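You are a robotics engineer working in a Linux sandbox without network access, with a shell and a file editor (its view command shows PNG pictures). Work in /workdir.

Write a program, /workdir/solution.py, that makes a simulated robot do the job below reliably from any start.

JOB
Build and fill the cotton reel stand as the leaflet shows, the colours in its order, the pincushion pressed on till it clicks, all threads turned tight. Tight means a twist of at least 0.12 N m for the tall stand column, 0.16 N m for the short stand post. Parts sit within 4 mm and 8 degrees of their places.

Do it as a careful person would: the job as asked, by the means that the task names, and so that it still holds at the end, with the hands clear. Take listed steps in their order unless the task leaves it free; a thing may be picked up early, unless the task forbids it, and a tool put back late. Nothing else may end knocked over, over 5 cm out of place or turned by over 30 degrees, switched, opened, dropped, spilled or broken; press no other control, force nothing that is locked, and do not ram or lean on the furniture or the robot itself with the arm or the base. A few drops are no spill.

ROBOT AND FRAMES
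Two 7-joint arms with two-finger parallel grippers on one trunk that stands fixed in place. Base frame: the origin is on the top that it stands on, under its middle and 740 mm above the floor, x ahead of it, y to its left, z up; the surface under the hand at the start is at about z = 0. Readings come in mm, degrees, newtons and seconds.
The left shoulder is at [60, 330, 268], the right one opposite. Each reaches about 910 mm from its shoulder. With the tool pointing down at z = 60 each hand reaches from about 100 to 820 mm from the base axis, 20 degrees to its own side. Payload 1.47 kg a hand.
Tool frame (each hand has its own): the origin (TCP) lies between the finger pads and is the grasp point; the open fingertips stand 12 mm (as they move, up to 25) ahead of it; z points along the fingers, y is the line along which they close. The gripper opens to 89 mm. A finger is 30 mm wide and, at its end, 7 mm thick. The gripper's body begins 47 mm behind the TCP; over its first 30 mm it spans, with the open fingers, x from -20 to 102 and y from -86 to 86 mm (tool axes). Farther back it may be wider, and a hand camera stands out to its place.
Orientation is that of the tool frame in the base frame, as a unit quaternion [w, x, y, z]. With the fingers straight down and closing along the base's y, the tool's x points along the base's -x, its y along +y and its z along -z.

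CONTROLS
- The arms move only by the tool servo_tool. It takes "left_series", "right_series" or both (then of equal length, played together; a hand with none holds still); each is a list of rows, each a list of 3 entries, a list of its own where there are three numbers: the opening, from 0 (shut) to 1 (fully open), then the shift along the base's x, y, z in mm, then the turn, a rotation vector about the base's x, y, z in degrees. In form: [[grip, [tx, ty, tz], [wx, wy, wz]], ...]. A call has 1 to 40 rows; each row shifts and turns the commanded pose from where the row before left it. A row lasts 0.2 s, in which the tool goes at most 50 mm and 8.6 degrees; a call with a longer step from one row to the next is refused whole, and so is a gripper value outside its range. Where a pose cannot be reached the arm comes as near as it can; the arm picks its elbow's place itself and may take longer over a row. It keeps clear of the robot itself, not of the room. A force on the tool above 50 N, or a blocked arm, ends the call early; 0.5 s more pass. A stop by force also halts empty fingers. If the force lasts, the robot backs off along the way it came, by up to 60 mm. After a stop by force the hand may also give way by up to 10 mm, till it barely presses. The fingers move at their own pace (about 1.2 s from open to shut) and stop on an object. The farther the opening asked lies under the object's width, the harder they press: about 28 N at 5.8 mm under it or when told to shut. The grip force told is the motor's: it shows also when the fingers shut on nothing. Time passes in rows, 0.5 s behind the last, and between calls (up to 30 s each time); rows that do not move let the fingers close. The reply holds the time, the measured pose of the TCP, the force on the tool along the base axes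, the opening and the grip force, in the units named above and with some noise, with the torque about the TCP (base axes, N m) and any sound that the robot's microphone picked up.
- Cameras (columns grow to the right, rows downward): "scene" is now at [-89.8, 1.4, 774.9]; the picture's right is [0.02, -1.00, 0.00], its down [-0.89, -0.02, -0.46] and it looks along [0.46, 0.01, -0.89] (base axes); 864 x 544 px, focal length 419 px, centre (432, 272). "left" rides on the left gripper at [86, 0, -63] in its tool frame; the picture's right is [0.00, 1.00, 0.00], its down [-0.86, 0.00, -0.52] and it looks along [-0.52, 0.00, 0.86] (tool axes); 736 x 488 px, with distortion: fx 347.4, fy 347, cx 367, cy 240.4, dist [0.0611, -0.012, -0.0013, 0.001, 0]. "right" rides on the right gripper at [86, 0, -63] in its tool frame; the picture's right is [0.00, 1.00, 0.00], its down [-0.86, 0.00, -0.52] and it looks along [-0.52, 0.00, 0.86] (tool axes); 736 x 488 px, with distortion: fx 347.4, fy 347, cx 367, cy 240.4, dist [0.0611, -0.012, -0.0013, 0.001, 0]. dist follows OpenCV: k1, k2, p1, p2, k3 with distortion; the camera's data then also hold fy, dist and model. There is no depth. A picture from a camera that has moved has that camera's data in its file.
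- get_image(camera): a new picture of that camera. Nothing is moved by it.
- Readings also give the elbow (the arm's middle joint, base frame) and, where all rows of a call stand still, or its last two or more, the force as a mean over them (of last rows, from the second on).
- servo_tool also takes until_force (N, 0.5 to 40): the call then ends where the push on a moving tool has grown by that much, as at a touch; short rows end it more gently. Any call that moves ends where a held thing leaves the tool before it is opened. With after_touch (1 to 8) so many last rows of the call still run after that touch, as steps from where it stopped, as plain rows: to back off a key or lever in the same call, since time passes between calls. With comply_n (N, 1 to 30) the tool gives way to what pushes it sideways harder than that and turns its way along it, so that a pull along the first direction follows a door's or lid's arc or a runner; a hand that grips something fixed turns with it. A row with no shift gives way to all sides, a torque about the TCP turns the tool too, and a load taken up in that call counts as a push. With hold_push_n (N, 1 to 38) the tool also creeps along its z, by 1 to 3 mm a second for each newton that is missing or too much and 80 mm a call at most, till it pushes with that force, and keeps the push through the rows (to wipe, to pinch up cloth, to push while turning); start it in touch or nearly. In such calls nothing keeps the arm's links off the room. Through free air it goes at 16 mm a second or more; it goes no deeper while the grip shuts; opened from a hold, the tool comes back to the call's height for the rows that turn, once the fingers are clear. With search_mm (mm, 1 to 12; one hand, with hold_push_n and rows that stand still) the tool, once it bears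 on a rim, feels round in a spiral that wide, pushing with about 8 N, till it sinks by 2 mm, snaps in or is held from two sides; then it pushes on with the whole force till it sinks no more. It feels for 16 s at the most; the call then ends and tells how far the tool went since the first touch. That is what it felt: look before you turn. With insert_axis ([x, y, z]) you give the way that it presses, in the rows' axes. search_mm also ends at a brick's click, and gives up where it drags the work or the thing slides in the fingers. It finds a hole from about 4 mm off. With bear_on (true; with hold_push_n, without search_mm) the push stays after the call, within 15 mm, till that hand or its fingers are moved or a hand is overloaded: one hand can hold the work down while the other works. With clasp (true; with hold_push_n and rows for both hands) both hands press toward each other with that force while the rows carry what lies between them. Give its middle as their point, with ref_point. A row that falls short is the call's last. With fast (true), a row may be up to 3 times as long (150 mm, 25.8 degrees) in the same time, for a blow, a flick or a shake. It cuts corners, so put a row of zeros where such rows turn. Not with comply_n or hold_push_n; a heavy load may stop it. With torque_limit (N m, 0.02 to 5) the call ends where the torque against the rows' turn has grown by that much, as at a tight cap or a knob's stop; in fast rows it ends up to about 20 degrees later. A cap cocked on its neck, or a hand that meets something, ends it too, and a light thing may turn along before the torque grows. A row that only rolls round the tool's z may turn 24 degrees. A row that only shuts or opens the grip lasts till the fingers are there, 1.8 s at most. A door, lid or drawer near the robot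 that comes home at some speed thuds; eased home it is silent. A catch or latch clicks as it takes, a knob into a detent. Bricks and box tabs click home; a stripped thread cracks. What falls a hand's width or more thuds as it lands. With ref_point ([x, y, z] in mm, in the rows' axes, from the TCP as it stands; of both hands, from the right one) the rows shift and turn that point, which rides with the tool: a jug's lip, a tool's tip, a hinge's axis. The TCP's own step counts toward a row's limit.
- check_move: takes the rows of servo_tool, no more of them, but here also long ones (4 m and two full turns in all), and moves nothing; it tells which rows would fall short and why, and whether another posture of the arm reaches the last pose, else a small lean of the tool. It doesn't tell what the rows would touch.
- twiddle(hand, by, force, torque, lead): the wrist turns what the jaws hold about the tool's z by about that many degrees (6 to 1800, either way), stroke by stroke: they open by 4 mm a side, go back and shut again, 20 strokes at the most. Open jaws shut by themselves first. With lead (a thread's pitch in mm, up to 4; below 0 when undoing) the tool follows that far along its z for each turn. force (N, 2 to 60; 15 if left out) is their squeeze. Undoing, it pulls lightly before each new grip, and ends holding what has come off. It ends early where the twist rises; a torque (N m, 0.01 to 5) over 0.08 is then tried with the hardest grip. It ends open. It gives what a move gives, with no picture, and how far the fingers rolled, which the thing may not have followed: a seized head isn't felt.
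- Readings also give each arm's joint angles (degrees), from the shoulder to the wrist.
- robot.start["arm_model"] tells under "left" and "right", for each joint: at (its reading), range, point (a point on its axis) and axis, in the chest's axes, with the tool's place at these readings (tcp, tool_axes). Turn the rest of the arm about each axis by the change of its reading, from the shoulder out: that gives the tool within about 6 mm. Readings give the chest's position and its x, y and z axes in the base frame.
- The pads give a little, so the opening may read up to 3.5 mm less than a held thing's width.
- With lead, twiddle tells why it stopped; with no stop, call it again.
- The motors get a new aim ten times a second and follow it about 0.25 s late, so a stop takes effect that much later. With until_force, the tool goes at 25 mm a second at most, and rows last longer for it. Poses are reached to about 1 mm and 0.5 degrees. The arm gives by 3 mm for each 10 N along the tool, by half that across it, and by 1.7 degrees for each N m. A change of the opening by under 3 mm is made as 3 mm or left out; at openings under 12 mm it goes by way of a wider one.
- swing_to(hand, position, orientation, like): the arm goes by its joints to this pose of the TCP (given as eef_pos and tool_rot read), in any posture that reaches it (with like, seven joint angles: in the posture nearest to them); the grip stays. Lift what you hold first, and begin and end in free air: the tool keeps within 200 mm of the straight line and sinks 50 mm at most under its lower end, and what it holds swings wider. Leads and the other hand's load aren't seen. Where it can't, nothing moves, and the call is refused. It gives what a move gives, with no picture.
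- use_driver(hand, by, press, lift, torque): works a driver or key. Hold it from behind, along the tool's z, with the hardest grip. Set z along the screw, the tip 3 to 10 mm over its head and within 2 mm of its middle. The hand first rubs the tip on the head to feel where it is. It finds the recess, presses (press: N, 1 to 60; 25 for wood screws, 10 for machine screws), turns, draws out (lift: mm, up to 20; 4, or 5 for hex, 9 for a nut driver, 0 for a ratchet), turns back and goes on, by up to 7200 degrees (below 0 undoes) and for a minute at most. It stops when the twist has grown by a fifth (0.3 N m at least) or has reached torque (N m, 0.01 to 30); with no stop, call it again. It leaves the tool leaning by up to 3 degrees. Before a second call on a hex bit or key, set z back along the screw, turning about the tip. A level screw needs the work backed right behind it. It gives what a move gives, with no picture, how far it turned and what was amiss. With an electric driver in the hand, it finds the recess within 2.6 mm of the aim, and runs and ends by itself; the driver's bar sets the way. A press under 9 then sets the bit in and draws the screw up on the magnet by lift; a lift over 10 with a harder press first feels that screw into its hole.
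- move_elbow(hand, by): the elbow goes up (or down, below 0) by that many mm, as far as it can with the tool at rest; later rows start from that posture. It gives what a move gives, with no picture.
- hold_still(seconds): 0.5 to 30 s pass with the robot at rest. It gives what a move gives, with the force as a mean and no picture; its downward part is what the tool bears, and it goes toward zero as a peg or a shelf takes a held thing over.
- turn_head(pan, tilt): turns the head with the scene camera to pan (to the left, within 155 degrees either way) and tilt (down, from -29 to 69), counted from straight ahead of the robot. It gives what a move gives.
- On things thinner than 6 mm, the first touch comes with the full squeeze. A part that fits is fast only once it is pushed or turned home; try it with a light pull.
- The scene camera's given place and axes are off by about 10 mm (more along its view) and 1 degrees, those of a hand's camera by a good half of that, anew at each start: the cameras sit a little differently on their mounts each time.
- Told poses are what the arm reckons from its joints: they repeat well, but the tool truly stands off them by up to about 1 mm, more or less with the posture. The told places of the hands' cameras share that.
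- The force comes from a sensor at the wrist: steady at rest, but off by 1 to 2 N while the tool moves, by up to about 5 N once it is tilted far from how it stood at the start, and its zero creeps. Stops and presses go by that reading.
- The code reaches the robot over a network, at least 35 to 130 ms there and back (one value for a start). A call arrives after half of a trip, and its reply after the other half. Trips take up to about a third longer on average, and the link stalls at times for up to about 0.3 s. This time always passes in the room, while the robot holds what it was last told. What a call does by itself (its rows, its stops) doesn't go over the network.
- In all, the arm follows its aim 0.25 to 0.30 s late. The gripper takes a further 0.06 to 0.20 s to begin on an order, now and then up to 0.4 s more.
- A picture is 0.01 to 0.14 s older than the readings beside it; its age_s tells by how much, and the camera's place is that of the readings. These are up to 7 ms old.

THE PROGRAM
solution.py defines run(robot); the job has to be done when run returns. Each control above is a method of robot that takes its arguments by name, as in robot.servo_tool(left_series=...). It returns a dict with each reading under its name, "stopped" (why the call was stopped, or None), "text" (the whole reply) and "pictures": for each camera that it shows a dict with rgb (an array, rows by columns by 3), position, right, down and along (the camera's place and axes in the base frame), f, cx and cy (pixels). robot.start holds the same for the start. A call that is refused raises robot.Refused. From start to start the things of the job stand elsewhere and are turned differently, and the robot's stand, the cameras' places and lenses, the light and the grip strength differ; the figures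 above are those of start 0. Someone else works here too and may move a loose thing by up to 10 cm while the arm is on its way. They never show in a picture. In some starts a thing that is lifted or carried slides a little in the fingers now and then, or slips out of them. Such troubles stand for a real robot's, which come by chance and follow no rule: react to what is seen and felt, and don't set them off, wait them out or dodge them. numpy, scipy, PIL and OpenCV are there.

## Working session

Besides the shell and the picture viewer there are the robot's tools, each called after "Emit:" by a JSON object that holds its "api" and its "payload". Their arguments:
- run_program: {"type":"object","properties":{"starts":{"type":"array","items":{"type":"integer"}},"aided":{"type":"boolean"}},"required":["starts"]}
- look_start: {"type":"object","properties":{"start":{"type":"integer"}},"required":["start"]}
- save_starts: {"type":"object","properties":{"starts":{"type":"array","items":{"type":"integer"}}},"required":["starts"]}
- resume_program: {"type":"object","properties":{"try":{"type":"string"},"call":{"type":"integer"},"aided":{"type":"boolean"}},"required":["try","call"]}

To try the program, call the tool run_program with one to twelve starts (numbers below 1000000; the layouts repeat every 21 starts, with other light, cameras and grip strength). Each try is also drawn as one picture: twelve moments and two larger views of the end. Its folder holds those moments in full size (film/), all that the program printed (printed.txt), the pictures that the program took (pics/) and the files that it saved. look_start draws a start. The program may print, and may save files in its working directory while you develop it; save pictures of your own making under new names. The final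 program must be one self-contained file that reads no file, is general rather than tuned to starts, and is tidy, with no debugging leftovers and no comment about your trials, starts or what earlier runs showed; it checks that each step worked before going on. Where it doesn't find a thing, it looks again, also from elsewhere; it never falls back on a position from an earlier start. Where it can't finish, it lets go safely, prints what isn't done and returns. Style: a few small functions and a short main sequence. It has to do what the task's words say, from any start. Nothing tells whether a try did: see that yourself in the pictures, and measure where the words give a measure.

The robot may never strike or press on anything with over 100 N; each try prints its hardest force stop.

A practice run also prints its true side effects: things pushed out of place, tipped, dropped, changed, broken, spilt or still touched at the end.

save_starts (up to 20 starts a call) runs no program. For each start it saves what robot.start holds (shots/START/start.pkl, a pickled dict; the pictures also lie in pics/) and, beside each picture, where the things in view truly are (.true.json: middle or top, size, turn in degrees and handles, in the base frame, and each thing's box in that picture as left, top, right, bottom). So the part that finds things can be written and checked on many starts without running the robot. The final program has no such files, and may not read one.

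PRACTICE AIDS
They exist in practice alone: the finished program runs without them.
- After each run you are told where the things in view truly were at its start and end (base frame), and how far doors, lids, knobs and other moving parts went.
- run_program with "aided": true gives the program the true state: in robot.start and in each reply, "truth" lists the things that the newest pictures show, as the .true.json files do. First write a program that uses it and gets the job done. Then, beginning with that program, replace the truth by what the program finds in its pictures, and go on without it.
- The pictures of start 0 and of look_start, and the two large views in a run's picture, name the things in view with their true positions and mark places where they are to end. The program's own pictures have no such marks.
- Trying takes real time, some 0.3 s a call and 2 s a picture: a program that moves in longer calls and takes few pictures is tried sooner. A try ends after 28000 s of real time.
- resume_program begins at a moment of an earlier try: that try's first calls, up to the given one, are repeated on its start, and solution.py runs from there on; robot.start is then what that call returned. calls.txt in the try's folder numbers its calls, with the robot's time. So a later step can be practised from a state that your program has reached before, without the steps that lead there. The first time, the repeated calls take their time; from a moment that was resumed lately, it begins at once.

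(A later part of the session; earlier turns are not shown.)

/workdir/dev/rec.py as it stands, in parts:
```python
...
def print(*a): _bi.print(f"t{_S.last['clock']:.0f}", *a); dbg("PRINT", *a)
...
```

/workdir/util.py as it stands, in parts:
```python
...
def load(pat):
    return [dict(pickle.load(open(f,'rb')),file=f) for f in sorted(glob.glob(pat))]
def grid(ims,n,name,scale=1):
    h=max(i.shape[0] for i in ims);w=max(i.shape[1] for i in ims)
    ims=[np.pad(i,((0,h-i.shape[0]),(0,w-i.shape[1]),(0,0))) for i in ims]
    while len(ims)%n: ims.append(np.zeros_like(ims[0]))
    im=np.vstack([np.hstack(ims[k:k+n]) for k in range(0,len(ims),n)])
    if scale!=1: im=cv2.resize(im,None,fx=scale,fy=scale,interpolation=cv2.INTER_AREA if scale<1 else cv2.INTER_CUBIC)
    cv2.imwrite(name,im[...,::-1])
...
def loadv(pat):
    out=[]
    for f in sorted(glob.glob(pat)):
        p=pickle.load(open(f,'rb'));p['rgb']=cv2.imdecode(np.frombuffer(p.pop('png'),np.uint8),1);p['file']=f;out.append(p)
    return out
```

Emit:
{"api": "run_program", "payload": {"starts": [46,47,48,49,50,51,52,53,54,55,56,57], "aided": true}}

```text
start 46: the program crashed; ended at 133 s after 95 calls; force stops 0; side effects: reel column is still touched; picture: runs/020_start46/film.png
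truly, at the start (base frame, mm): iron stand foot middle [277.0, -10.0, 16.0], turned -93.0 degrees; brass reel pin middle [364.0, 251.0, 37.0], turned 84.0 degrees; brass reel pin middle [360.0, 217.0, 37.0], turned 84.0 degrees; brass reel pin middle [356.0, 184.0, 37.0], turned 84.0 degrees; brass reel pin middle [352.0, 150.0, 37.0], turned 84.0 degrees; large cotton reel middle [444.0, 115.0, 21.0], turned -77.0 degrees; upper tier plate middle [436.0, -2.0, 21.0], turned -178.0 degrees; small cotton reel middle [354.0, -226.0, 14.0], turned -170.0 degrees; small cotton reel middle [78.0, -185.0, 14.0], turned -119.0 degrees; small cotton reel middle [407.0, -226.0, 14.0], turned -76.0 degrees; tall stand column middle [375.0, -163.0, 61.0], turned -134.0 degrees; short stand post middle [419.0, -100.0, 31.0], turned -77.0 degrees; pincushion middle [336.0, -293.0, 18.0], turned -57.0 degrees; pin block middle [358.0, 200.0, 11.0], turned -96.0 degrees; reel stand leaflet middle [638.0, -16.0, 133.0], turned -89.0 degrees
truly, at the end (base frame, mm): iron stand foot middle [277.0, -10.0, 16.0], turned -93.0 degrees; brass reel pin middle [364.0, 251.0, 37.0], turned 84.0 degrees; brass reel pin middle [360.0, 217.0, 37.0], turned 84.0 degrees; brass reel pin middle [356.0, 184.0, 37.0], turned 84.0 degrees; brass reel pin middle [352.0, 150.0, 37.0], turned 84.0 degrees; large cotton reel middle [144.0, 124.0, 21.0], turned 154.0 degrees; large cotton reel middle [132.0, 207.0, 21.0], turned -59.0 degrees; large cotton reel middle [132.0, 39.0, 21.0], turned 124.0 degrees; large cotton reel middle [444.0, 115.0, 21.0], turned -77.0 degrees; upper tier plate middle [436.0, -2.0, 21.0], turned -178.0 degrees; small cotton reel middle [354.0, -226.0, 14.0],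 turned -170.0 degrees; small cotton reel middle [149.0, -113.0, 14.0], turned 132.0 degrees; small cotton reel middle [78.0, -185.0, 14.0], turned -119.0 degrees; small cotton reel middle [407.0, -226.0, 14.0], turned -76.0 degrees; tall stand column middle [277.0, -10.0, 143.0], turned -108.0 degrees; short stand post middle [419.0, -100.0, 31.0], turned -77.0 degrees
Traceback (most recent call last):
  File "solution.py", line 997, in run
    try: (globals().get('experiment') or _run)(_S)
         ~~~~~~~~~~~~~~~~~~~~~~~~~~~~~~~~~~~~~^^^^
  File "solution.py", line 921, in run
    while left and persist(job.do, left[0]):
                   ~~~~~~~^^^^^^^^^^^^^^^^^
  File "solution.py", line 910, in persist
    action(*arguments)
    ~~~~~~^^^^^^^^^^^^
  File "solution.py", line 897, in do
    self.aim(arm, step)
    ~~~~~~~~^^^^^^^^^^^
  File "solution.py", line 990, in g
    return f(self, *a, **k)
  File "solution.py", line 812, in aim
    view = self.watch(arm)
  File "solution.py", line 798, in watch
    self.accept(arm.load, fit_held(arm.load, view))
                          ~~~~~~~~^^^^^^^^^^^^^^^^
  File "solution.py", line 982, in fit_held
    _depth[0] += 1; m = _fit_held(part, view); _depth[0] -= 1
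                        ~~~~~~~~~^^^^^^^^^^^^
  File "solution.py", line 358, in fit_held
    slid = fit(kept.thing, [view], [], [6 * level, 14 * Z], [14 * across], pads)
TypeError: fit() takes from 4 to 5 positional arguments but 6 were given

start 47: the program crashed; ended at 134 s after 93 calls; force stops 0; side effects: reel column is still touched; picture: runs/020_start47/film.png
truly, at the start (base frame, mm): iron stand foot middle [303.0, -129.0, 16.0], turned -99.0 degrees; brass reel pin middle [383.0, 109.0, 37.0], turned 67.0 degrees; brass reel pin middle [370.0, 78.0, 37.0], turned 67.0 degrees; brass reel pin middle [356.0, 46.0, 37.0], turned 67.0 degrees; brass reel pin middle [343.0, 15.0, 37.0], turned 67.0 degrees; large cotton reel middle [272.0, 155.0, 21.0], turned 37.0 degrees; large cotton reel middle [307.0, 221.0, 21.0], turned -141.0 degrees; large cotton reel middle [262.0, 11.0, 21.0], turned 177.0 degrees; large cotton reel middle [133.0, 89.0, 21.0], turned 90.0 degrees; upper tier plate middle [441.0, -318.0, 21.0], turned 175.0 degrees; small cotton reel middle [75.0, -102.0, 14.0], turned -68.0 degrees; small cotton reel middle [54.0, -201.0, 14.0], turned 158.0 degrees; small cotton reel middle [266.0, -296.0, 14.0], turned 51.0 degrees; small cotton reel middle [444.0, -399.0, 14.0], turned 133.0 degrees; short stand post middle [136.0, -163.0, 31.0], turned -112.0 degrees; pincushion middle [271.0, -357.0, 18.0], turned -39.0 degrees
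truly, at the end (base frame, mm): iron stand foot middle [303.0, -129.0, 16.0], turned -99.0 degrees; brass reel pin middle [383.0, 109.0, 37.0], turned 67.0 degrees; brass reel pin middle [370.0, 78.0, 37.0], turned 67.0 degrees; brass reel pin middle [356.0, 46.0, 37.0], turned 67.0 degrees; brass reel pin middle [343.0, 15.0, 37.0], turned 67.0 degrees; large cotton reel middle [272.0, 155.0, 21.0], turned 37.0 degrees; large cotton reel middle [307.0, 221.0, 21.0], turned -141.0 degrees; large cotton reel middle [262.0, 11.0, 21.0], turned 177.0 degrees; large cotton reel middle [133.0, 89.0, 21.0], turned 90.0 degrees; upper tier plate middle [441.0, -318.0, 21.0], turned 175.0 degrees; small cotton reel middle [75.0, -102.0, 14.0], turned -68.0 degrees; small cotton reel middle [54.0, -201.0, 14.0], turned 158.0 degrees; small cotton reel middle [266.0, -296.0, 14.0], turned 51.0 degrees; small cotton reel middle [444.0, -399.0, 14.0], turned 133.0 degrees; tall stand column middle [304.0, -130.0, 143.0], turned 146.0 degrees; short stand post middle [136.0, -163.0, 31.0], turned -112.0 degrees
Traceback (most recent call last):
  File "solution.py", line 997, in run
    try: (globals().get('experiment') or _run)(_S)
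         ~~~~~~~~~~~~~~~~~~~~~~~~~~~~~~~~~~~~~^^^^
  File "solution.py", line 921, in run
    while left and persist(job.do, left[0]):
                   ~~~~~~~^^^^^^^^^^^^^^^^^
  File "solution.py", line 910, in persist
    action(*arguments)
    ~~~~~~^^^^^^^^^^^^
  File "solution.py", line 897, in do
    self.aim(arm, step)
    ~~~~~~~~^^^^^^^^^^^
  File "solution.py", line 990, in g
    return f(self, *a, **k)
  File "solution.py", line 812, in aim
    view = self.watch(arm)
  File "solution.py", line 798, in watch
    self.accept(arm.load, fit_held(arm.load, view))
                          ~~~~~~~~^^^^^^^^^^^^^^^^
  File "solution.py", line 982, in fit_held
    _depth[0] += 1; m = _fit_held(part, view); _depth[0] -= 1
                        ~~~~~~~~~^^^^^^^^^^^^
  File "solution.py", line 358, in fit_held
    slid = fit(kept.thing, [view], [], [6 * level, 14 * Z], [14 * across], pads)
TypeError: fit() takes from 4 to 5 positional arguments but 6 were given

start 48: the program crashed; ended at 226 s after 143 calls; force stops 0; side effects: reel column is still touched; picture: runs/020_start48/film.png
truly, at the start (base frame, mm): iron stand foot middle [261.0, -18.0, 16.0], turned -90.0 degrees; brass reel pin middle [305.0, 254.0, 37.0], turned 76.0 degrees; brass reel pin middle [297.0, 221.0, 37.0], turned 76.0 degrees; brass reel pin middle [289.0, 188.0, 37.0], turned 76.0 degrees; brass reel pin middle [280.0, 155.0, 37.0], turned 76.0 degrees; large cotton reel middle [427.0, 55.0, 21.0], turned -13.0 degrees; large cotton reel middle [469.0, 200.0, 21.0], turned -31.0 degrees; large cotton reel middle [157.0, 216.0, 21.0], turned -2.0 degrees; upper tier plate middle [430.0, -33.0, 21.0], turned 80.0 degrees; small cotton reel middle [476.0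, -231.0, 14.0], turned -170.0 degrees; small cotton reel middle [355.0, -169.0, 14.0], turned 150.0 degrees; short stand post middle [320.0, -238.0, 31.0], turned -76.0 degrees; pincushion middle [432.0, -172.0, 18.0], turned -156.0 degrees; reel stand leaflet middle [630.0, -105.0, 133.0], turned -95.0 degrees; pin block middle [293.0, 205.0, 11.0], turned -104.0 degrees
truly, at the end (base frame, mm): iron stand foot middle [261.0, -18.0, 16.0], turned -90.0 degrees; brass reel pin middle [305.0, 254.0, 37.0], turned 76.0 degrees; brass reel pin middle [297.0, 221.0, 37.0], turned 76.0 degrees; brass reel pin middle [289.0, 188.0, 37.0], turned 76.0 degrees; brass reel pin middle [280.0, 155.0, 37.0], turned 76.0 degrees; large cotton reel middle [132.0, -87.0, 21.0], turned -44.0 degrees; large cotton reel middle [427.0, 55.0, 21.0], turned -13.0 degrees; large cotton reel middle [469.0, 200.0, 21.0], turned -31.0 degrees; large cotton reel middle [157.0, 216.0, 21.0], turned -2.0 degrees; upper tier plate middle [430.0, -33.0, 21.0], turned 80.0 degrees; small cotton reel middle [171.0, -148.0, 14.0], turned -128.0 degrees; small cotton reel middle [476.0, -231.0, 14.0], turned -170.0 degrees; small cotton reel middle [132.0, 57.0, 14.0], turned -25.0 degrees; small cotton reel middle [355.0, -169.0, 14.0], turned 150.0 degrees; tall stand column middle [260.0, -20.0, 143.0], turned 34.0 degrees; short stand post middle [320.0, -238.0, 31.0], turned -76.0 degrees
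t66 the rings of the foot are not to be seen
Traceback (most recent call last):
  File "solution.py", line 997, in run
    try: (globals().get('experiment') or _run)(_S)
         ~~~~~~~~~~~~~~~~~~~~~~~~~~~~~~~~~~~~~^^^^
  File "solution.py", line 921, in run
    while left and persist(job.do, left[0]):
                   ~~~~~~~^^^^^^^^^^^^^^^^^
  File "solution.py", line 910, in persist
    action(*arguments)
    ~~~~~~^^^^^^^^^^^^
  File "solution.py", line 897, in do
    self.aim(arm, step)
    ~~~~~~~~^^^^^^^^^^^
  File "solution.py", line 990, in g
    return f(self, *a, **k)
  File "solution.py", line 812, in aim
    view = self.watch(arm)
  File "solution.py", line 798, in watch
    self.accept(arm.load, fit_held(arm.load, view))
                          ~~~~~~~~^^^^^^^^^^^^^^^^
  File "solution.py", line 982, in fit_held
    _depth[0] += 1; m = _fit_held(part, view); _depth[0] -= 1
                        ~~~~~~~~~^^^^^^^^^^^^
  File "solution.py", line 358, in fit_held
    slid = fit(kept.thing, [view], [], [6 * level, 14 * Z], [14 * across], pads)
TypeError: fit() takes from 4 to 5 positional arguments but 6 were given

start 49: the program crashed; ended at 165 s after 95 calls; force stops 0; side effects: reel column is still touched; picture: runs/020_start49/film.png
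truly, at the start (base frame, mm): iron stand foot middle [241.0, 34.0, 16.0], turned -91.0 degrees; brass reel pin middle [326.0, 287.0, 37.0], turned 81.0 degrees; brass reel pin middle [321.0, 253.0, 37.0], turned 81.0 degrees; brass reel pin middle [316.0, 220.0, 37.0], turned 81.0 degrees; brass reel pin middle [311.0, 186.0, 37.0], turned 81.0 degrees; large cotton reel middle [127.0, 192.0, 21.0], turned -175.0 degrees; large cotton reel middle [403.0, 254.0, 21.0], turned 91.0 degrees; large cotton reel middle [52.0, 230.0, 21.0], turned -70.0 degrees; large cotton reel middle [211.0, 267.0, 21.0], turned 174.0 degrees; upper tier plate middle [410.0, -3.0, 21.0], turned -80.0 degrees; small cotton reel middle [361.0, -231.0, 14.0], turned 95.0 degrees; small cotton reel middle [443.0, -151.0, 14.0], turned 156.0 degrees; small cotton reel middle [363.0, -345.0, 14.0], turned 111.0 degrees; small cotton reel middle [378.0, -113.0, 14.0], turned -44.0 degrees; tall stand column middle [120.0, -143.0, 61.0], turned -112.0 degrees; short stand post middle [93.0, 7.0, 31.0], turned 84.0 degrees
truly, at the end (base frame, mm): iron stand foot middle [241.0, 34.0, 16.0], turned -91.0 degrees; large cotton reel middle [127.0, 192.0, 21.0], turned -175.0 degrees; large cotton reel middle [403.0, 254.0, 21.0], turned 91.0 degrees; large cotton reel middle [52.0, 230.0, 21.0], turned -70.0 degrees; large cotton reel middle [211.0, 267.0, 21.0], turned 174.0 degrees; upper tier plate middle [410.0, -3.0, 21.0], turned -80.0 degrees; small cotton reel middle [361.0, -231.0, 14.0], turned 95.0 degrees; small cotton reel middle [443.0, -151.0, 14.0], turned 156.0 degrees; small cotton reel middle [363.0, -345.0, 14.0], turned 111.0 degrees; small cotton reel middle [378.0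, -113.0, 14.0], turned -44.0 degrees; tall stand column middle [241.0, 34.0, 144.0], turned -128.0 degrees; short stand post middle [93.0, 7.0, 31.0], turned 84.0 degrees; pincushion middle [245.0, -156.0, 18.0], turned 3.0 degrees; pin block middle [319.0, 236.0, 11.0], turned -99.0 degrees; reel stand leaflet middle [596.0, 46.0, 133.0], turned -91.0 degrees
Traceback (most recent call last):
  File "solution.py", line 997, in run
    try: (globals().get('experiment') or _run)(_S)
         ~~~~~~~~~~~~~~~~~~~~~~~~~~~~~~~~~~~~~^^^^
  File "solution.py", line 921, in run
    while left and persist(job.do, left[0]):
                   ~~~~~~~^^^^^^^^^^^^^^^^^
  File "solution.py", line 910, in persist
    action(*arguments)
    ~~~~~~^^^^^^^^^^^^
  File "solution.py", line 897, in do
    self.aim(arm, step)
    ~~~~~~~~^^^^^^^^^^^
  File "solution.py", line 990, in g
    return f(self, *a, **k)
  File "solution.py", line 812, in aim
    view = self.watch(arm)
  File "solution.py", line 798, in watch
    self.accept(arm.load, fit_held(arm.load, view))
                          ~~~~~~~~^^^^^^^^^^^^^^^^
  File "solution.py", line 982, in fit_held
    _depth[0] += 1; m = _fit_held(part, view); _depth[0] -= 1
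                        ~~~~~~~~~^^^^^^^^^^^^
  File "solution.py", line 358, in fit_held
    slid = fit(kept.thing, [view], [], [6 * level, 14 * Z], [14 * across], pads)
TypeError: fit() takes from 4 to 5 positional arguments but 6 were given

start 50: the program crashed; ended at 149 s after 90 calls; force stops 0; side effects: reel column is still touched; picture: runs/020_start50/film.png
truly, at the start (base frame, mm): iron stand foot middle [306.0, -26.0, 16.0], turned -107.0 degrees; brass reel pin middle [407.0, 257.0, 37.0], turned 99.0 degrees; brass reel pin middle [412.0, 224.0, 37.0], turned 99.0 degrees; brass reel pin middle [418.0, 190.0, 37.0], turned 99.0 degrees; brass reel pin middle [423.0, 157.0, 37.0], turned 99.0 degrees; large cotton reel middle [253.0, 206.0, 21.0], turned 34.0 degrees; large cotton reel middle [311.0, 276.0, 21.0], turned -125.0 degrees; large cotton reel middle [67.0, 181.0, 21.0], turned 14.0 degrees; upper tier plate middle [437.0, -217.0, 21.0], turned 61.0 degrees; small cotton reel middle [314.0, 143.0, 14.0], turned 50.0 degrees; small cotton reel middle [277.0, -206.0, 14.0], turned 9.0 degrees; small cotton reel middle [116.0, -100.0, 14.0], turned 58.0 degrees; tall stand column middle [461.0, 41.0, 61.0], turned 6.0 degrees; short stand post middle [510.0, -62.0, 31.0], turned -70.0 degrees; pincushion middle [274.0, -269.0, 18.0], turned 126.0 degrees; pin block middle [415.0, 207.0, 11.0], turned -81.0 degrees
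truly, at the end (base frame, mm): iron stand foot middle [306.0, -26.0, 16.0], turned -107.0 degrees; brass reel pin middle [407.0, 257.0, 37.0], turned 99.0 degrees; brass reel pin middle [412.0, 224.0, 37.0], turned 99.0 degrees; brass reel pin middle [418.0, 190.0, 37.0], turned 99.0 degrees; brass reel pin middle [423.0, 157.0, 37.0], turned 99.0 degrees; large cotton reel middle [253.0, 206.0, 21.0], turned 34.0 degrees; large cotton reel middle [311.0, 276.0, 21.0], turned -125.0 degrees; large cotton reel middle [191.0, 155.0, 21.0], turned -28.0 degrees; large cotton reel middle [67.0, 181.0, 21.0], turned 14.0 degrees; upper tier plate middle [437.0, -217.0, 21.0], turned 61.0 degrees; small cotton reel middle [314.0, 143.0, 14.0], turned 50.0 degrees; small cotton reel middle [277.0, -206.0, 14.0], turned 9.0 degrees; small cotton reel middle [182.0, -187.0, 14.0], turned -83.0 degrees; small cotton reel middle [116.0, -100.0, 14.0], turned 58.0 degrees; tall stand column middle [305.0, -26.0, 143.0], turned -26.0 degrees; short stand post middle [510.0, -62.0, 31.0], turned -70.0 degrees
Traceback (most recent call last):
  File "solution.py", line 997, in run
    try: (globals().get('experiment') or _run)(_S)
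         ~~~~~~~~~~~~~~~~~~~~~~~~~~~~~~~~~~~~~^^^^
  File "solution.py", line 921, in run
    while left and persist(job.do, left[0]):
                   ~~~~~~~^^^^^^^^^^^^^^^^^
  File "solution.py", line 910, in persist
    action(*arguments)
    ~~~~~~^^^^^^^^^^^^
  File "solution.py", line 897, in do
    self.aim(arm, step)
    ~~~~~~~~^^^^^^^^^^^
  File "solution.py", line 990, in g
    return f(self, *a, **k)
  File "solution.py", line 812, in aim
    view = self.watch(arm)
  File "solution.py", line 798, in watch
    self.accept(arm.load, fit_held(arm.load, view))
                          ~~~~~~~~^^^^^^^^^^^^^^^^
  File "solution.py", line 982, in fit_held
    _depth[0] += 1; m = _fit_held(part, view); _depth[0] -= 1
                        ~~~~~~~~~^^^^^^^^^^^^
  File "solution.py", line 358, in fit_held
    slid = fit(kept.thing, [view], [], [6 * level, 14 * Z], [14 * across], pads)
TypeError: fit() takes from 4 to 5 positional arguments but 6 were given

start 51: the program crashed; ended at 148 s after 89 calls; force stops 0; side effects: reel column is still touched; picture: runs/020_start51/film.png
truly, at the start (base frame, mm): iron stand foot middle [153.0, -15.0, 16.0], turned 95.0 degrees; brass reel pin middle [381.0, 199.0, 37.0], turned 95.0 degrees; brass reel pin middle [384.0, 165.0, 37.0], turned 95.0 degrees; brass reel pin middle [386.0, 131.0, 37.0], turned 95.0 degrees; brass reel pin middle [389.0, 97.0, 37.0], turned 95.0 degrees; large cotton reel middle [270.0, 147.0, 21.0], turned 173.0 degrees; large cotton reel middle [401.0, -65.0, 21.0], turned 11.0 degrees; large cotton reel middle [344.0, -73.0, 21.0], turned 91.0 degrees; upper tier plate middle [403.0, -174.0, 21.0], turned 170.0 degrees; small cotton reel middle [328.0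, 97.0, 14.0], turned -79.0 degrees; small cotton reel middle [315.0, -198.0, 14.0], turned 157.0 degrees; small cotton reel middle [500.0, -39.0, 14.0], turned -115.0 degrees; tall stand column middle [482.0, 193.0, 61.0], turned 49.0 degrees; short stand post middle [361.0, 32.0, 31.0], turned 123.0 degrees; pincushion middle [206.0, -253.0, 18.0], turned 168.0 degrees; pin block middle [385.0, 148.0, 11.0], turned -85.0 degrees
truly, at the end (base frame, mm): iron stand foot middle [153.0, -15.0, 16.0], turned 95.0 degrees; brass reel pin middle [381.0, 199.0, 37.0], turned 95.0 degrees; brass reel pin middle [384.0, 165.0, 37.0], turned 95.0 degrees; brass reel pin middle [386.0, 131.0, 37.0], turned 95.0 degrees; large cotton reel middle [270.0, 147.0, 21.0], turned 173.0 degrees; large cotton reel middle [401.0, -65.0, 21.0], turned 11.0 degrees; large cotton reel middle [344.0, -73.0, 21.0], turned 91.0 degrees; upper tier plate middle [403.0, -174.0, 21.0], turned 170.0 degrees; small cotton reel middle [256.0, -160.0, 14.0], turned -6.0 degrees; small cotton reel middle [328.0, 97.0, 14.0], turned -79.0 degrees; small cotton reel middle [315.0, -198.0, 14.0], turned 157.0 degrees; small cotton reel middle [500.0, -39.0, 14.0], turned -115.0 degrees; tall stand column middle [153.0, -15.0, 143.0], turned 39.0 degrees; short stand post middle [361.0, 32.0, 31.0], turned 123.0 degrees; pincushion middle [206.0, -253.0, 18.0], turned 168.0 degrees; pin block middle [385.0, 148.0, 11.0], turned -85.0 degrees
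Traceback (most recent call last):
  File "solution.py", line 997, in run
    try: (globals().get('experiment') or _run)(_S)
         ~~~~~~~~~~~~~~~~~~~~~~~~~~~~~~~~~~~~~^^^^
  File "solution.py", line 921, in run
    while left and persist(job.do, left[0]):
                   ~~~~~~~^^^^^^^^^^^^^^^^^
  File "solution.py", line 910, in persist
    action(*arguments)
    ~~~~~~^^^^^^^^^^^^
  File "solution.py", line 897, in do
    self.aim(arm, step)
    ~~~~~~~~^^^^^^^^^^^
  File "solution.py", line 990, in g
    return f(self, *a, **k)
  File "solution.py", line 812, in aim
    view = self.watch(arm)
  File "solution.py", line 798, in watch
    self.accept(arm.load, fit_held(arm.load, view))
                          ~~~~~~~~^^^^^^^^^^^^^^^^
  File "solution.py", line 982, in fit_held
    _depth[0] += 1; m = _fit_held(part, view); _depth[0] -= 1
                        ~~~~~~~~~^^^^^^^^^^^^
  File "solution.py", line 358, in fit_held
    slid = fit(kept.thing, [view], [], [6 * level, 14 * Z], [14 * across], pads)
TypeError: fit() takes from 4 to 5 positional arguments but 6 were given

start 52: the program crashed; ended at 151 s after 90 calls; force stops 0; side effects: reel column is still touched; picture: runs/020_start52/film.png
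truly, at the start (base frame, mm): iron stand foot middle [316.0, 53.0, 16.0], turned -73.0 degrees; brass reel pin middle [369.0, 302.0, 37.0], turned 75.0 degrees; brass reel pin middle [360.0, 270.0, 37.0], turned 75.0 degrees; brass reel pin middle [351.0, 237.0, 37.0], turned 75.0 degrees; brass reel pin middle [343.0, 204.0, 37.0], turned 75.0 degrees; large cotton reel middle [287.0, 362.0, 21.0], turned -68.0 degrees; large cotton reel middle [176.0, 280.0, 21.0], turned 137.0 degrees; large cotton reel middle [475.0, 123.0, 21.0], turned -132.0 degrees; upper tier plate middle [465.0, 270.0, 21.0], turned 85.0 degrees; small cotton reel middle [134.0, -36.0, 14.0], turned -174.0 degrees; small cotton reel middle [154.0, 23.0, 14.0], turned -7.0 degrees; small cotton reel middle [388.0, -258.0, 14.0], turned -160.0 degrees; tall stand column middle [233.0, 212.0, 61.0], turned 125.0 degrees; short stand post middle [493.0, -24.0, 31.0], turned 72.0 degrees; pincushion middle [170.0, -95.0, 18.0], turned -88.0 degrees; pin block middle [356.0, 253.0, 11.0], turned -105.0 degrees
truly, at the end (base frame, mm): iron stand foot middle [316.0, 53.0, 16.0], turned -73.0 degrees; brass reel pin middle [369.0, 302.0, 37.0], turned 75.0 degrees; brass reel pin middle [360.0, 270.0, 37.0], turned 75.0 degrees; brass reel pin middle [351.0, 237.0, 37.0], turned 75.0 degrees; brass reel pin middle [343.0, 204.0, 37.0], turned 75.0 degrees; large cotton reel middle [287.0, 362.0, 21.0], turned -68.0 degrees; large cotton reel middle [176.0, 280.0, 21.0], turned 137.0 degrees; large cotton reel middle [89.0, 212.0, 21.0], turned 140.0 degrees; large cotton reel middle [475.0, 123.0, 21.0], turned -132.0 degrees; upper tier plate middle [465.0, 270.0, 21.0], turned 85.0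 degrees; small cotton reel middle [134.0, -36.0, 14.0], turned -174.0 degrees; small cotton reel middle [154.0, 23.0, 14.0], turned -7.0 degrees; small cotton reel middle [388.0, -258.0, 14.0], turned -160.0 degrees; small cotton reel middle [235.0, -92.0, 14.0], turned -113.0 degrees; tall stand column middle [317.0, 52.0, 142.0], turned 112.0 degrees; short stand post middle [493.0, -24.0, 31.0], turned 72.0 degrees
Traceback (most recent call last):
  File "solution.py", line 997, in run
    try: (globals().get('experiment') or _run)(_S)
         ~~~~~~~~~~~~~~~~~~~~~~~~~~~~~~~~~~~~~^^^^
  File "solution.py", line 921, in run
    while left and persist(job.do, left[0]):
                   ~~~~~~~^^^^^^^^^^^^^^^^^
  File "solution.py", line 910, in persist
    action(*arguments)
    ~~~~~~^^^^^^^^^^^^
  File "solution.py", line 897, in do
    self.aim(arm, step)
    ~~~~~~~~^^^^^^^^^^^
  File "solution.py", line 990, in g
    return f(self, *a, **k)
  File "solution.py", line 812, in aim
    view = self.watch(arm)
  File "solution.py", line 798, in watch
    self.accept(arm.load, fit_held(arm.load, view))
                          ~~~~~~~~^^^^^^^^^^^^^^^^
  File "solution.py", line 982, in fit_held
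    _depth[0] += 1; m = _fit_held(part, view); _depth[0] -= 1
                        ~~~~~~~~~^^^^^^^^^^^^
  File "solution.py", line 358, in fit_held
    slid = fit(kept.thing, [view], [], [6 * level, 14 * Z], [14 * across], pads)
TypeError: fit() takes from 4 to 5 positional arguments but 6 were given

start 53: the program crashed; ended at 132 s after 93 calls; force stops 0; side effects: reel column is still touched; picture: runs/020_start53/film.png
truly, at the start (base frame, mm): iron stand foot middle [292.0, -7.0, 16.0], turned -90.0 degrees; brass reel pin middle [385.0, 212.0, 37.0], turned 61.0 degrees; brass reel pin middle [368.0, 182.0, 37.0], turned 61.0 degrees; brass reel pin middle [352.0, 152.0, 37.0], turned 61.0 degrees; brass reel pin middle [335.0, 123.0, 37.0], turned 61.0 degrees; large cotton reel middle [482.0, 116.0, 21.0], turned -157.0 degrees; large cotton reel middle [202.0, 268.0, 21.0], turned 92.0 degrees; large cotton reel middle [51.0, 103.0, 21.0], turned 145.0 degrees; large cotton reel middle [510.0, 252.0, 21.0], turned 25.0 degrees; upper tier plate middle [457.0, -33.0, 21.0], turned -79.0 degrees; small cotton reel middle [414.0, -171.0, 14.0], turned -85.0 degrees; short stand post middle [355.0, -163.0, 31.0], turned 139.0 degrees; pincushion middle [375.0, -243.0, 18.0], turned -99.0 degrees; pin block middle [360.0, 167.0, 11.0], turned -119.0 degrees; reel stand leaflet middle [640.0, -31.0, 133.0], turned -89.0 degrees
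truly, at the end (base frame, mm): iron stand foot middle [292.0, -7.0, 16.0], turned -90.0 degrees; brass reel pin middle [385.0, 212.0, 37.0], turned 61.0 degrees; brass reel pin middle [368.0, 182.0, 37.0], turned 61.0 degrees; brass reel pin middle [352.0, 152.0, 37.0], turned 61.0 degrees; brass reel pin middle [335.0, 123.0, 37.0], turned 61.0 degrees; large cotton reel middle [482.0, 116.0, 21.0], turned -157.0 degrees; large cotton reel middle [202.0, 268.0, 21.0], turned 92.0 degrees; large cotton reel middle [51.0, 103.0, 21.0], turned 145.0 degrees; large cotton reel middle [510.0, 252.0, 21.0], turned 25.0 degrees; upper tier plate middle [457.0, -33.0, 21.0], turned -79.0 degrees; small cotton reel middle [70.0, -83.0, 14.0], turned 82.0 degrees; small cotton reel middle [414.0, -171.0, 14.0], turned -85.0 degrees; small cotton reel middle [188.0, -244.0, 14.0], turned -174.0 degrees; small cotton reel middle [161.0, -83.0, 14.0], turned 73.0 degrees; tall stand column middle [292.0, -6.0, 143.0], turned 68.0 degrees; short stand post middle [355.0, -163.0, 31.0], turned 139.0 degrees
Traceback (most recent call last):
  File "solution.py", line 997, in run
    try: (globals().get('experiment') or _run)(_S)
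         ~~~~~~~~~~~~~~~~~~~~~~~~~~~~~~~~~~~~~^^^^
  File "solution.py", line 921, in run
    while left and persist(job.do, left[0]):
                   ~~~~~~~^^^^^^^^^^^^^^^^^
  File "solution.py", line 910, in persist
    action(*arguments)
    ~~~~~~^^^^^^^^^^^^
  File "solution.py", line 897, in do
    self.aim(arm, step)
    ~~~~~~~~^^^^^^^^^^^
  File "solution.py", line 990, in g
    return f(self, *a, **k)
  File "solution.py", line 812, in aim
    view = self.watch(arm)
  File "solution.py", line 798, in watch
    self.accept(arm.load, fit_held(arm.load, view))
                          ~~~~~~~~^^^^^^^^^^^^^^^^
  File "solution.py", line 982, in fit_held
    _depth[0] += 1; m = _fit_held(part, view); _depth[0] -= 1
                        ~~~~~~~~~^^^^^^^^^^^^
  File "solution.py", line 358, in fit_held
    slid = fit(kept.thing, [view], [], [6 * level, 14 * Z], [14 * across], pads)
TypeError: fit() takes from 4 to 5 positional arguments but 6 were given

start 54: the program did not end by itself; ended at 99 s after 71 calls; force stops 0; side effects: none; picture: runs/020_start54/film.png
truly, at the start (base frame, mm): iron stand foot middle [253.0, -92.0, 16.0], turned 174.0 degrees; brass reel pin middle [406.0, 244.0, 37.0], turned 98.0 degrees; brass reel pin middle [410.0, 210.0, 37.0], turned 98.0 degrees; brass reel pin middle [415.0, 176.0, 37.0], turned 98.0 degrees; brass reel pin middle [419.0, 143.0, 37.0], turned 98.0 degrees; large cotton reel middle [83.0, -113.0, 21.0], turned -168.0 degrees; large cotton reel middle [493.0, 252.0, 21.0], turned 31.0 degrees; large cotton reel middle [252.0, 154.0, 21.0], turned 94.0 degrees; large cotton reel middle [158.0, 63.0, 21.0], turned 120.0 degrees; upper tier plate middle [436.0, -48.0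, 21.0], turned -4.0 degrees; small cotton reel middle [265.0, -372.0, 14.0], turned -19.0 degrees; small cotton reel middle [399.0, -207.0, 14.0], turned 97.0 degrees; small cotton reel middle [320.0, 147.0, 14.0], turned 173.0 degrees; small cotton reel middle [365.0, -293.0, 14.0], turned -19.0 degrees; tall stand column middle [438.0, -143.0, 61.0], turned -54.0 degrees; short stand post middle [299.0, -239.0, 31.0], turned 12.0 degrees
truly, at the end (base frame, mm): iron stand foot middle [253.0, -92.0, 16.0], turned 174.0 degrees; brass reel pin middle [406.0, 244.0, 37.0], turned 98.0 degrees; brass reel pin middle [410.0, 210.0, 37.0], turned 98.0 degrees; brass reel pin middle [415.0, 176.0, 37.0], turned 98.0 degrees; brass reel pin middle [419.0, 143.0, 37.0], turned 98.0 degrees; large cotton reel middle [83.0, -113.0, 21.0], turned -168.0 degrees; large cotton reel middle [493.0, 252.0, 21.0], turned 31.0 degrees; large cotton reel middle [252.0, 154.0, 21.0], turned 94.0 degrees; large cotton reel middle [158.0, 63.0, 21.0], turned 120.0 degrees; upper tier plate middle [436.0, -48.0, 21.0], turned -4.0 degrees; small cotton reel middle [265.0, -372.0, 14.0], turned -19.0 degrees; small cotton reel middle [399.0, -207.0, 14.0], turned 97.0 degrees; small cotton reel middle [320.0, 147.0, 14.0], turned 173.0 degrees; small cotton reel middle [365.0, -293.0, 14.0], turned -19.0 degrees; tall stand column middle [438.0, -143.0, 61.0], turned -54.0 degrees; short stand post middle [299.0, -239.0, 31.0], turned 12.0 degrees

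start 55: the program crashed; ended at 162 s after 95 calls; force stops 0; side effects: reel column is still touched; picture: runs/020_start55/film.png
truly, at the start (base frame, mm): iron stand foot middle [280.0, -31.0, 16.0], turned -94.0 degrees; brass reel pin middle [346.0, 276.0, 37.0], turned 93.0 degrees; brass reel pin middle [348.0, 242.0, 37.0], turned 93.0 degrees; brass reel pin middle [350.0, 208.0, 37.0], turned 93.0 degrees; brass reel pin middle [352.0, 174.0, 37.0], turned 93.0 degrees; large cotton reel middle [271.0, 317.0, 21.0], turned 53.0 degrees; large cotton reel middle [128.0, 188.0, 21.0], turned -94.0 degrees; large cotton reel middle [109.0, -31.0, 21.0], turned -64.0 degrees; upper tier plate middle [447.0, -5.0, 21.0], turned 66.0 degrees; small cotton reel middle [413.0, -369.0, 14.0], turned -72.0 degrees; small cotton reel middle [378.0, -251.0, 14.0], turned 165.0 degrees; tall stand column middle [203.0, -181.0, 61.0], turned 73.0 degrees; short stand post middle [289.0, -299.0, 31.0], turned -36.0 degrees; pincushion middle [287.0, -225.0, 18.0], turned -103.0 degrees; reel stand leaflet middle [642.0, -20.0, 133.0], turned -90.0 degrees; pin block middle [349.0, 225.0, 11.0], turned -87.0 degrees
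truly, at the end (base frame, mm): iron stand foot middle [280.0, -31.0, 16.0], turned -94.0 degrees; large cotton reel middle [271.0, 317.0, 21.0], turned 53.0 degrees; large cotton reel middle [128.0, 188.0, 21.0], turned -94.0 degrees; large cotton reel middle [109.0, -31.0, 21.0], turned -64.0 degrees; large cotton reel middle [228.0, 154.0, 21.0], turned -71.0 degrees; upper tier plate middle [447.0, -5.0, 21.0], turned 66.0 degrees; small cotton reel middle [84.0, 57.0, 14.0], turned -18.0 degrees; small cotton reel middle [168.0, 137.0, 14.0], turned 31.0 degrees; small cotton reel middle [413.0, -369.0, 14.0], turned -72.0 degrees; small cotton reel middle [378.0, -251.0, 14.0], turned 165.0 degrees; tall stand column middle [279.0, -31.0, 143.0], turned 85.0 degrees; short stand post middle [289.0, -299.0, 31.0], turned -36.0 degrees; pincushion middle [287.0, -225.0, 18.0], turned -103.0 degrees; pin block middle [349.0, 225.0, 11.0], turned -87.0 degrees; reel stand leaflet middle [642.0, -20.0, 133.0], turned -90.0 degrees
Traceback (most recent call last):
  File "solution.py", line 997, in run
    try: (globals().get('experiment') or _run)(_S)
         ~~~~~~~~~~~~~~~~~~~~~~~~~~~~~~~~~~~~~^^^^
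  File "solution.py", line 921, in run
    while left and persist(job.do, left[0]):
                   ~~~~~~~^^^^^^^^^^^^^^^^^
  File "solution.py", line 910, in persist
    action(*arguments)
    ~~~~~~^^^^^^^^^^^^
  File "solution.py", line 897, in do
    self.aim(arm, step)
    ~~~~~~~~^^^^^^^^^^^
  File "solution.py", line 990, in g
    return f(self, *a, **k)
  File "solution.py", line 812, in aim
    view = self.watch(arm)
  File "solution.py", line 798, in watch
    self.accept(arm.load, fit_held(arm.load, view))
                          ~~~~~~~~^^^^^^^^^^^^^^^^
  File "solution.py", line 982, in fit_held
    _depth[0] += 1; m = _fit_held(part, view); _depth[0] -= 1
                        ~~~~~~~~~^^^^^^^^^^^^
  File "solution.py", line 358, in fit_held
    slid = fit(kept.thing, [view], [], [6 * level, 14 * Z], [14 * across], pads)
TypeError: fit() takes from 4 to 5 positional arguments but 6 were given

start 56: the program crashed; ended at 124 s after 89 calls; force stops 0; side effects: reel column is still touched; picture: runs/020_start56/film.png
truly, at the start (base frame, mm): iron stand foot middle [270.0, -30.0, 16.0], turned -93.0 degrees; brass reel pin middle [366.0, 259.0, 37.0], turned 76.0 degrees; brass reel pin middle [357.0, 226.0, 37.0], turned 76.0 degrees; brass reel pin middle [349.0, 193.0, 37.0], turned 76.0 degrees; brass reel pin middle [341.0, 160.0, 37.0], turned 76.0 degrees; large cotton reel middle [488.0, 141.0, 21.0], turned 103.0 degrees; large cotton reel middle [265.0, 129.0, 21.0], turned -110.0 degrees; large cotton reel middle [89.0, 223.0, 21.0], turned -75.0 degrees; large cotton reel middle [167.0, 233.0, 21.0], turned 80.0 degrees; upper tier plate middle [445.0, -21.0, 21.0], turned 168.0 degrees; small cotton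 reel middle [421.0, 93.0, 14.0], turned 170.0 degrees; small cotton reel middle [237.0, -176.0, 14.0], turned -36.0 degrees; small cotton reel middle [126.0, -20.0, 14.0], turned 30.0 degrees; small cotton reel middle [106.0, -216.0, 14.0], turned 57.0 degrees; tall stand column middle [133.0, 64.0, 61.0], turned 111.0 degrees; short stand post middle [450.0, -295.0, 31.0], turned 81.0 degrees
truly, at the end (base frame, mm): iron stand foot middle [270.0, -30.0, 16.0], turned -93.0 degrees; brass reel pin middle [366.0, 259.0, 37.0], turned 76.0 degrees; brass reel pin middle [357.0, 226.0, 37.0], turned 76.0 degrees; brass reel pin middle [349.0, 193.0, 37.0], turned 76.0 degrees; brass reel pin middle [341.0, 160.0, 37.0], turned 76.0 degrees; large cotton reel middle [488.0, 141.0, 21.0], turned 103.0 degrees; large cotton reel middle [265.0, 129.0, 21.0], turned -110.0 degrees; large cotton reel middle [89.0, 223.0, 21.0], turned -75.0 degrees; large cotton reel middle [167.0, 233.0, 21.0], turned 80.0 degrees; upper tier plate middle [445.0, -21.0, 21.0], turned 168.0 degrees; small cotton reel middle [421.0, 93.0, 14.0], turned 170.0 degrees; small cotton reel middle [237.0, -176.0, 14.0], turned -36.0 degrees; small cotton reel middle [126.0, -20.0, 14.0], turned 30.0 degrees; small cotton reel middle [106.0, -216.0, 14.0], turned 57.0 degrees; tall stand column middle [271.0, -30.0, 123.0], turned 129.0 degrees; short stand post middle [450.0, -295.0, 31.0], turned 81.0 degrees
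Traceback (most recent call last):
  File "solution.py", line 997, in run
    try: (globals().get('experiment') or _run)(_S)
         ~~~~~~~~~~~~~~~~~~~~~~~~~~~~~~~~~~~~~^^^^
  File "solution.py", line 921, in run
    while left and persist(job.do, left[0]):
                   ~~~~~~~^^^^^^^^^^^^^^^^^
  File "solution.py", line 910, in persist
    action(*arguments)
    ~~~~~~^^^^^^^^^^^^
  File "solution.py", line 897, in do
    self.aim(arm, step)
    ~~~~~~~~^^^^^^^^^^^
  File "solution.py", line 990, in g
    return f(self, *a, **k)
  File "solution.py", line 812, in aim
    view = self.watch(arm)
  File "solution.py", line 798, in watch
    self.accept(arm.load, fit_held(arm.load, view))
                          ~~~~~~~~^^^^^^^^^^^^^^^^
  File "solution.py", line 982, in fit_held
    _depth[0] += 1; m = _fit_held(part, view); _depth[0] -= 1
                        ~~~~~~~~~^^^^^^^^^^^^
  File "solution.py", line 358, in fit_held
    slid = fit(kept.thing, [view], [], [6 * level, 14 * Z], [14 * across], pads)
TypeError: fit() takes from 4 to 5 positional arguments but 6 were given

start 57: the program crashed; ended at 140 s after 93 calls; force stops 0; side effects: reel column is still touched; picture: runs/020_start57/film.png
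truly, at the start (base frame, mm): iron stand foot middle [287.0, 39.0, 16.0], turned 176.0 degrees; brass reel pin middle [482.0, 274.0, 37.0], turned 96.0 degrees; brass reel pin middle [486.0, 240.0, 37.0], turned 96.0 degrees; brass reel pin middle [489.0, 206.0, 37.0], turned 96.0 degrees; brass reel pin middle [493.0, 172.0, 37.0], turned 96.0 degrees; large cotton reel middle [7.0, 228.0, 21.0], turned -101.0 degrees; large cotton reel middle [285.0, 220.0, 21.0], turned 104.0 degrees; large cotton reel middle [444.0, 399.0, 21.0], turned -57.0 degrees; large cotton reel middle [196.0, 299.0, 21.0], turned 118.0 degrees; upper tier plate middle [465.0, 12.0, 21.0], turned 96.0 degrees; small cotton reel middle [99.0, -37.0, 14.0], turned -155.0 degrees; small cotton reel middle [229.0, 233.0, 14.0], turned -43.0 degrees; tall stand column middle [481.0, -98.0, 61.0], turned -73.0 degrees; short stand post middle [337.0, -204.0, 31.0], turned -34.0 degrees; pincushion middle [134.0, -102.0, 18.0], turned -113.0 degrees; pin block middle [487.0, 223.0, 11.0], turned -84.0 degrees
truly, at the end (base frame, mm): iron stand foot middle [287.0, 39.0, 16.0], turned 176.0 degrees; brass reel pin middle [482.0, 274.0, 37.0], turned 96.0 degrees; brass reel pin middle [486.0, 240.0, 37.0], turned 96.0 degrees; brass reel pin middle [489.0, 206.0, 37.0], turned 96.0 degrees; large cotton reel middle [7.0, 228.0, 21.0], turned -101.0 degrees; large cotton reel middle [285.0, 220.0, 21.0], turned 104.0 degrees; large cotton reel middle [444.0, 399.0, 21.0], turned -57.0 degrees; large cotton reel middle [196.0, 299.0, 21.0], turned 118.0 degrees; upper tier plate middle [465.0, 12.0, 21.0], turned 96.0 degrees; small cotton reel middle [99.0, -37.0, 14.0], turned -155.0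 degrees; small cotton reel middle [254.0, -109.0, 14.0], turned -9.0 degrees; small cotton reel middle [146.0, 42.0, 14.0], turned -123.0 degrees; small cotton reel middle [229.0, 233.0, 14.0], turned -43.0 degrees; tall stand column middle [287.0, 40.0, 143.0], turned -77.0 degrees; short stand post middle [337.0, -204.0, 31.0], turned -34.0 degrees; pincushion middle [134.0, -102.0, 18.0], turned -113.0 degrees
Traceback (most recent call last):
  File "solution.py", line 997, in run
    try: (globals().get('experiment') or _run)(_S)
         ~~~~~~~~~~~~~~~~~~~~~~~~~~~~~~~~~~~~~^^^^
  File "solution.py", line 921, in run
    while left and persist(job.do, left[0]):
                   ~~~~~~~^^^^^^^^^^^^^^^^^
  File "solution.py", line 910, in persist
    action(*arguments)
    ~~~~~~^^^^^^^^^^^^
  File "solution.py", line 897, in do
    self.aim(arm, step)
    ~~~~~~~~^^^^^^^^^^^
  File "solution.py", line 990, in g
    return f(self, *a, **k)
  File "solution.py", line 812, in aim
    view = self.watch(arm)
  File "solution.py", line 798, in watch
    self.accept(arm.load, fit_held(arm.load, view))
                          ~~~~~~~~^^^^^^^^^^^^^^^^
  File "solution.py", line 982, in fit_held
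    _depth[0] += 1; m = _fit_held(part, view); _depth[0] -= 1
                        ~~~~~~~~~^^^^^^^^^^^^
  File "solution.py", line 358, in fit_held
    slid = fit(kept.thing, [view], [], [6 * level, 14 * Z], [14 * across], pads)
TypeError: fit() takes from 4 to 5 positional arguments but 6 were given
```

```bash
cd /workdir; dmesg 2>/dev/null | tail -3; tail -3 runs/020_start54/log.txt | cut -c1-200; cat runs/020_start54/printed.txt | tail -3; grep -h "^wall" runs/020*/log.txt | tr '\n' ';'; echo; cat /sys/fs/cgroup/memory.events 2>/dev/null; free -m | head -2; grep -E "detect foot|PRINT" runs/020_start48/log.txt | cut -c1-200; tail -12 runs/020_start56/log.txt | cut -c1-180; python3 - <<'E'
import pickle
f=open('/workdir/runs/020_start56/truths.pkl','rb')
try:
  while 1:
    n,name,c,T=pickle.load(f)
    if n>72: print(n,name,c,[(t['centre'],t['tilt']) for t in T if t['name'].startswith('tall')])
except EOFError: pass
E
```

```text
   #69 t98 servo l [252.7 -91.7 281. ] f [-0.3  0.4 -0.5] tz -0.01 w 88.7    
   #71 image left
   detect tall stand column [ 437.5 -142.9    0. ] e0.54 c0.63 true-est [ 0.5 -0.1  0. ] tilt 0
wall start 08:47:36;wall 317.41769766807556 cpu 40.946466786;wall start 08:47:14;wall 261.299658536911 cpu 31.835915944;wall start 08:47:18;wall 354.1189703941345 cpu 47.039169194;wall start 08:47:54;wall 313.16827964782715 cpu 35.202433834;wall start 08:47:38;wall 311.88327193260193 cpu 37.933959515;wall start 08:47:56;wall 307.09751987457275 cpu 36.594292171;wall start 08:47:56;wall 308.7859756946564 cpu 37.266477473;wall start 08:47:17;wall 268.43873381614685 cpu 32.142592281;wall start 08:47:33;wall start 08:47:52;wall 309.8264832496643 cpu 38.411852444;wall start 08:47:31;wall 299.48726987838745 cpu 35.849159139;wall start 08:47:17;wall 282.09153628349304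 cpu 34.328350273;
               total        used        free      shared  buff/cache   available
Mem:            3984         342        3641          13         222        3642
   detect foot [260.9 -19.6   0. ] e0.24 c0.70 true-est [0.1 1.6 6. ] tilt 0 dyaw 29.5
PRINT the rings of the foot are not to be seen
   detect foot [261.4 -25.    0. ] e0.26 c0.63 true-est [-0.4  7.   6. ] tilt 0 dyaw -0.3
   #79 image left
   fit tall stand column 2+0 d [0.  0.3 0. ] [0. 0. 0.] e0.48 c0.40 true-est [0.2 1.  0. ] tilt 0
   #80 t111 servo l [132.4  62.2  87.6] f [-0.2 -0.2  0. ] tz 0.01 w 39.4 5    
   #81 t113 servo l [132.6  63.4  80.7] f [-0.1  0.3  0.1] tz 0.02 w 39.4 5    
   #82 t114 servo l [132.6  63.4  80.8] f [0.  0.2 0.4] tz 0.01 w 25.7    
   #83 t116 servo l [131.9  63.9 110.5] f [-0.1  0.  -0.7] tz 0.00 w 25.7    
AIM t116 left tall stand column
   #84 t118 servo l [132.8  63.3 300.1] f [ 0.1  0.  -0.6] tz -0.01 w 25.7    
   #85 t120 swing l [271.  -29.9 300. ] f [-0.4  0.  -0.6] tz 0.02 w 25.7    [ 58 -12   1 118   1  75  -4]
   #87 t122 servo l [270.7 -29.1 162.6] f [ 0.   0.  -0.9] tz 0.00 w 25.7    
   #89 image left
wall 299.48726987838745 cpu 35.849159139
73 check_move None [([133.0, 64.0, 61.0], 0)]
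74 servo_tool 101.7 [([133.0, 64.0, 61.0], 0)]
75 hold_still 103.1 [([133.0, 64.0, 61.0], 0)]
76 get_image None [([133.0, 64.0, 61.0], 0)]
77 servo_tool 105.2 [([133.0, 64.0, 61.0], 0)]
78 hold_still 106.6 [([133.0, 64.0, 61.0], 0)]
79 get_image None [([133.0, 64.0, 61.0], 0)]
80 servo_tool 111.2 [([133.0, 64.0, 61.0], 0)]
81 servo_tool 112.7 [([133.0, 64.0, 61.0], 0)]
82 servo_tool 114.4 [([132.0, 64.0, 61.0], 0)]
83 servo_tool 116.2 [([132.0, 64.0, 70.0], 1)]
84 servo_tool 118.4 [([133.0, 63.0, 260.0], 1)]
85 swing_to 120.2 [([271.0, -30.0, 260.0], 1)]
86 check_move None [([271.0, -31.0, 260.0], 1)]
87 servo_tool 122.4 [([271.0, -30.0, 122.0], 1)]
88 hold_still 123.8 [([271.0, -30.0, 123.0], 1)]
89 get_image None [([271.0, -30.0, 123.0], 1)]
```

```bash
cd /workdir && grep -h "detect foot" runs/020*/log.txt | cut -c1-110; grep foot tmp/tv1.txt tmp/tv2.txt | cut -d: -f2 | cut -c1-45 | paste - - ; python3 - <<'E'
from util import *
P=loadv('runs/020_start48/v00[012]*')[:6]
grid([p['rgb'] for p in P]+[loadv('runs/020_start56/v0089*')[0]['rgb']],4,'tmp/a.png',0.55)
E
```

```text
   detect foot [277.5  -1.    0. ] e0.32 c0.67 true-est [-0.5 -9.   6. ] tilt 0 dyaw 0.7
   detect foot [ 301. -129.    0.] e0.39 c0.56 true-est [ 2. -0.  6.] tilt 0 dyaw -0.1
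   detect foot [260.9 -19.6   0. ] e0.24 c0.70 true-est [0.1 1.6 6. ] tilt 0 dyaw 29.5
   detect foot [261.4 -25.    0. ] e0.26 c0.63 true-est [-0.4  7.   6. ] tilt 0 dyaw -0.3
   detect foot [242.4  29.8   0. ] e0.34 c0.54 true-est [-1.4  4.2  6. ] tilt 0 dyaw -0.7
   detect foot [304.6 -28.    0. ] e0.36 c0.49 true-est [1.4 2.  6. ] tilt 0 dyaw -0.7
   detect foot [155.9 -17.7   0. ] e0.53 c0.74 true-est [-2.9  2.7  6. ] tilt 0 dyaw -0.1
   detect foot [318.2  54.5   0. ] e0.39 c0.67 true-est [-2.2 -1.5  6. ] tilt 0 dyaw -0.1
   detect foot [289.7  -7.    0. ] e0.35 c0.76 true-est [2.3 0.  6. ] tilt 0 dyaw 0.7
   detect foot [251.2 -87.2   0. ] e0.42 c0.80 true-est [ 1.8 -4.8  6. ] tilt 0 dyaw -0.3
   detect foot [282.3 -21.1   0. ] e0.27 c0.66 true-est [-2.3 -9.9  6. ] tilt 0 dyaw -0.4
   detect foot [274.7 -23.8   0. ] e0.30 c0.70 true-est [-4.7 -6.2  6. ] tilt 0 dyaw 1.0
   detect foot [285.8  44.9   0. ] e0.34 c0.71 true-est [ 1.2 -5.9  6. ] tilt 0 dyaw -0.6
21 foot [ 1.6  5.2 -0.4] 0.34 0.78 [-0.1  0.3	22 foot [-1.4 -3.9  0.6] 0.33 0.61 [-0.5 -1.2
23 foot [ 1.2  2.9 -0.1] 0.50 0.49 [0.3 1.2 0	24 foot [-8.2 -0.5 -0.5] 0.28 0.62 [-0.5 -0.6
25 foot [-1.9  0.2 -0.2] 0.34 0.73 [ 0.1 -0.3	26 foot [ 1.  -6.3  6.7] 0.24 0.61 [ 0.4 -0.4
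27 foot [ 4.2 -0.9  0.3] 0.35 0.61 [-0.5  0.4	28 foot [ 3.3 -1.2 -0.1] 0.31 0.72 [-1.3 -0.8
29 foot [-5.1  1.8 -0.2] 0.29 0.64 [-0.6 -0.9	30 foot [-7.8  0.5  1.3] 0.37 0.71 [ 0.2 -0.3
31 foot [-3.2 -7.4  0.5] 0.34 0.69 [ 0.2  0.1	32 foot [ 3.6 -1.   1.1] 0.28 0.63 [1.5 0.2 0
33 foot [ 0.2 -3.6 -0.3] 0.35 0.76 [-0.4 -0.4	34 foot [-2.9  1.7  1.5] 0.25 0.70 [-0.1 -0.2
35 foot [ 5.8  2.2 -0.3] 0.26 0.73 [ 0.1  0.2	36 foot [-0.6 -4.8 -0.5] 0.31 0.73 [-0.7 -0.2
37 foot [ 3.9 -0.2 -0.8] 0.34 0.67 [-0.2 -0.6	38 foot [1.8 3.7 0.7] 0.36 0.62 [-0.2 -0.8  0
39 foot [1.3 7.6 0. ] 0.37 0.67 [-0.1 -0.2  0	40 foot [-2.9 -0.1 -0.5] 0.43 0.66 [-0.2 -0.2
```

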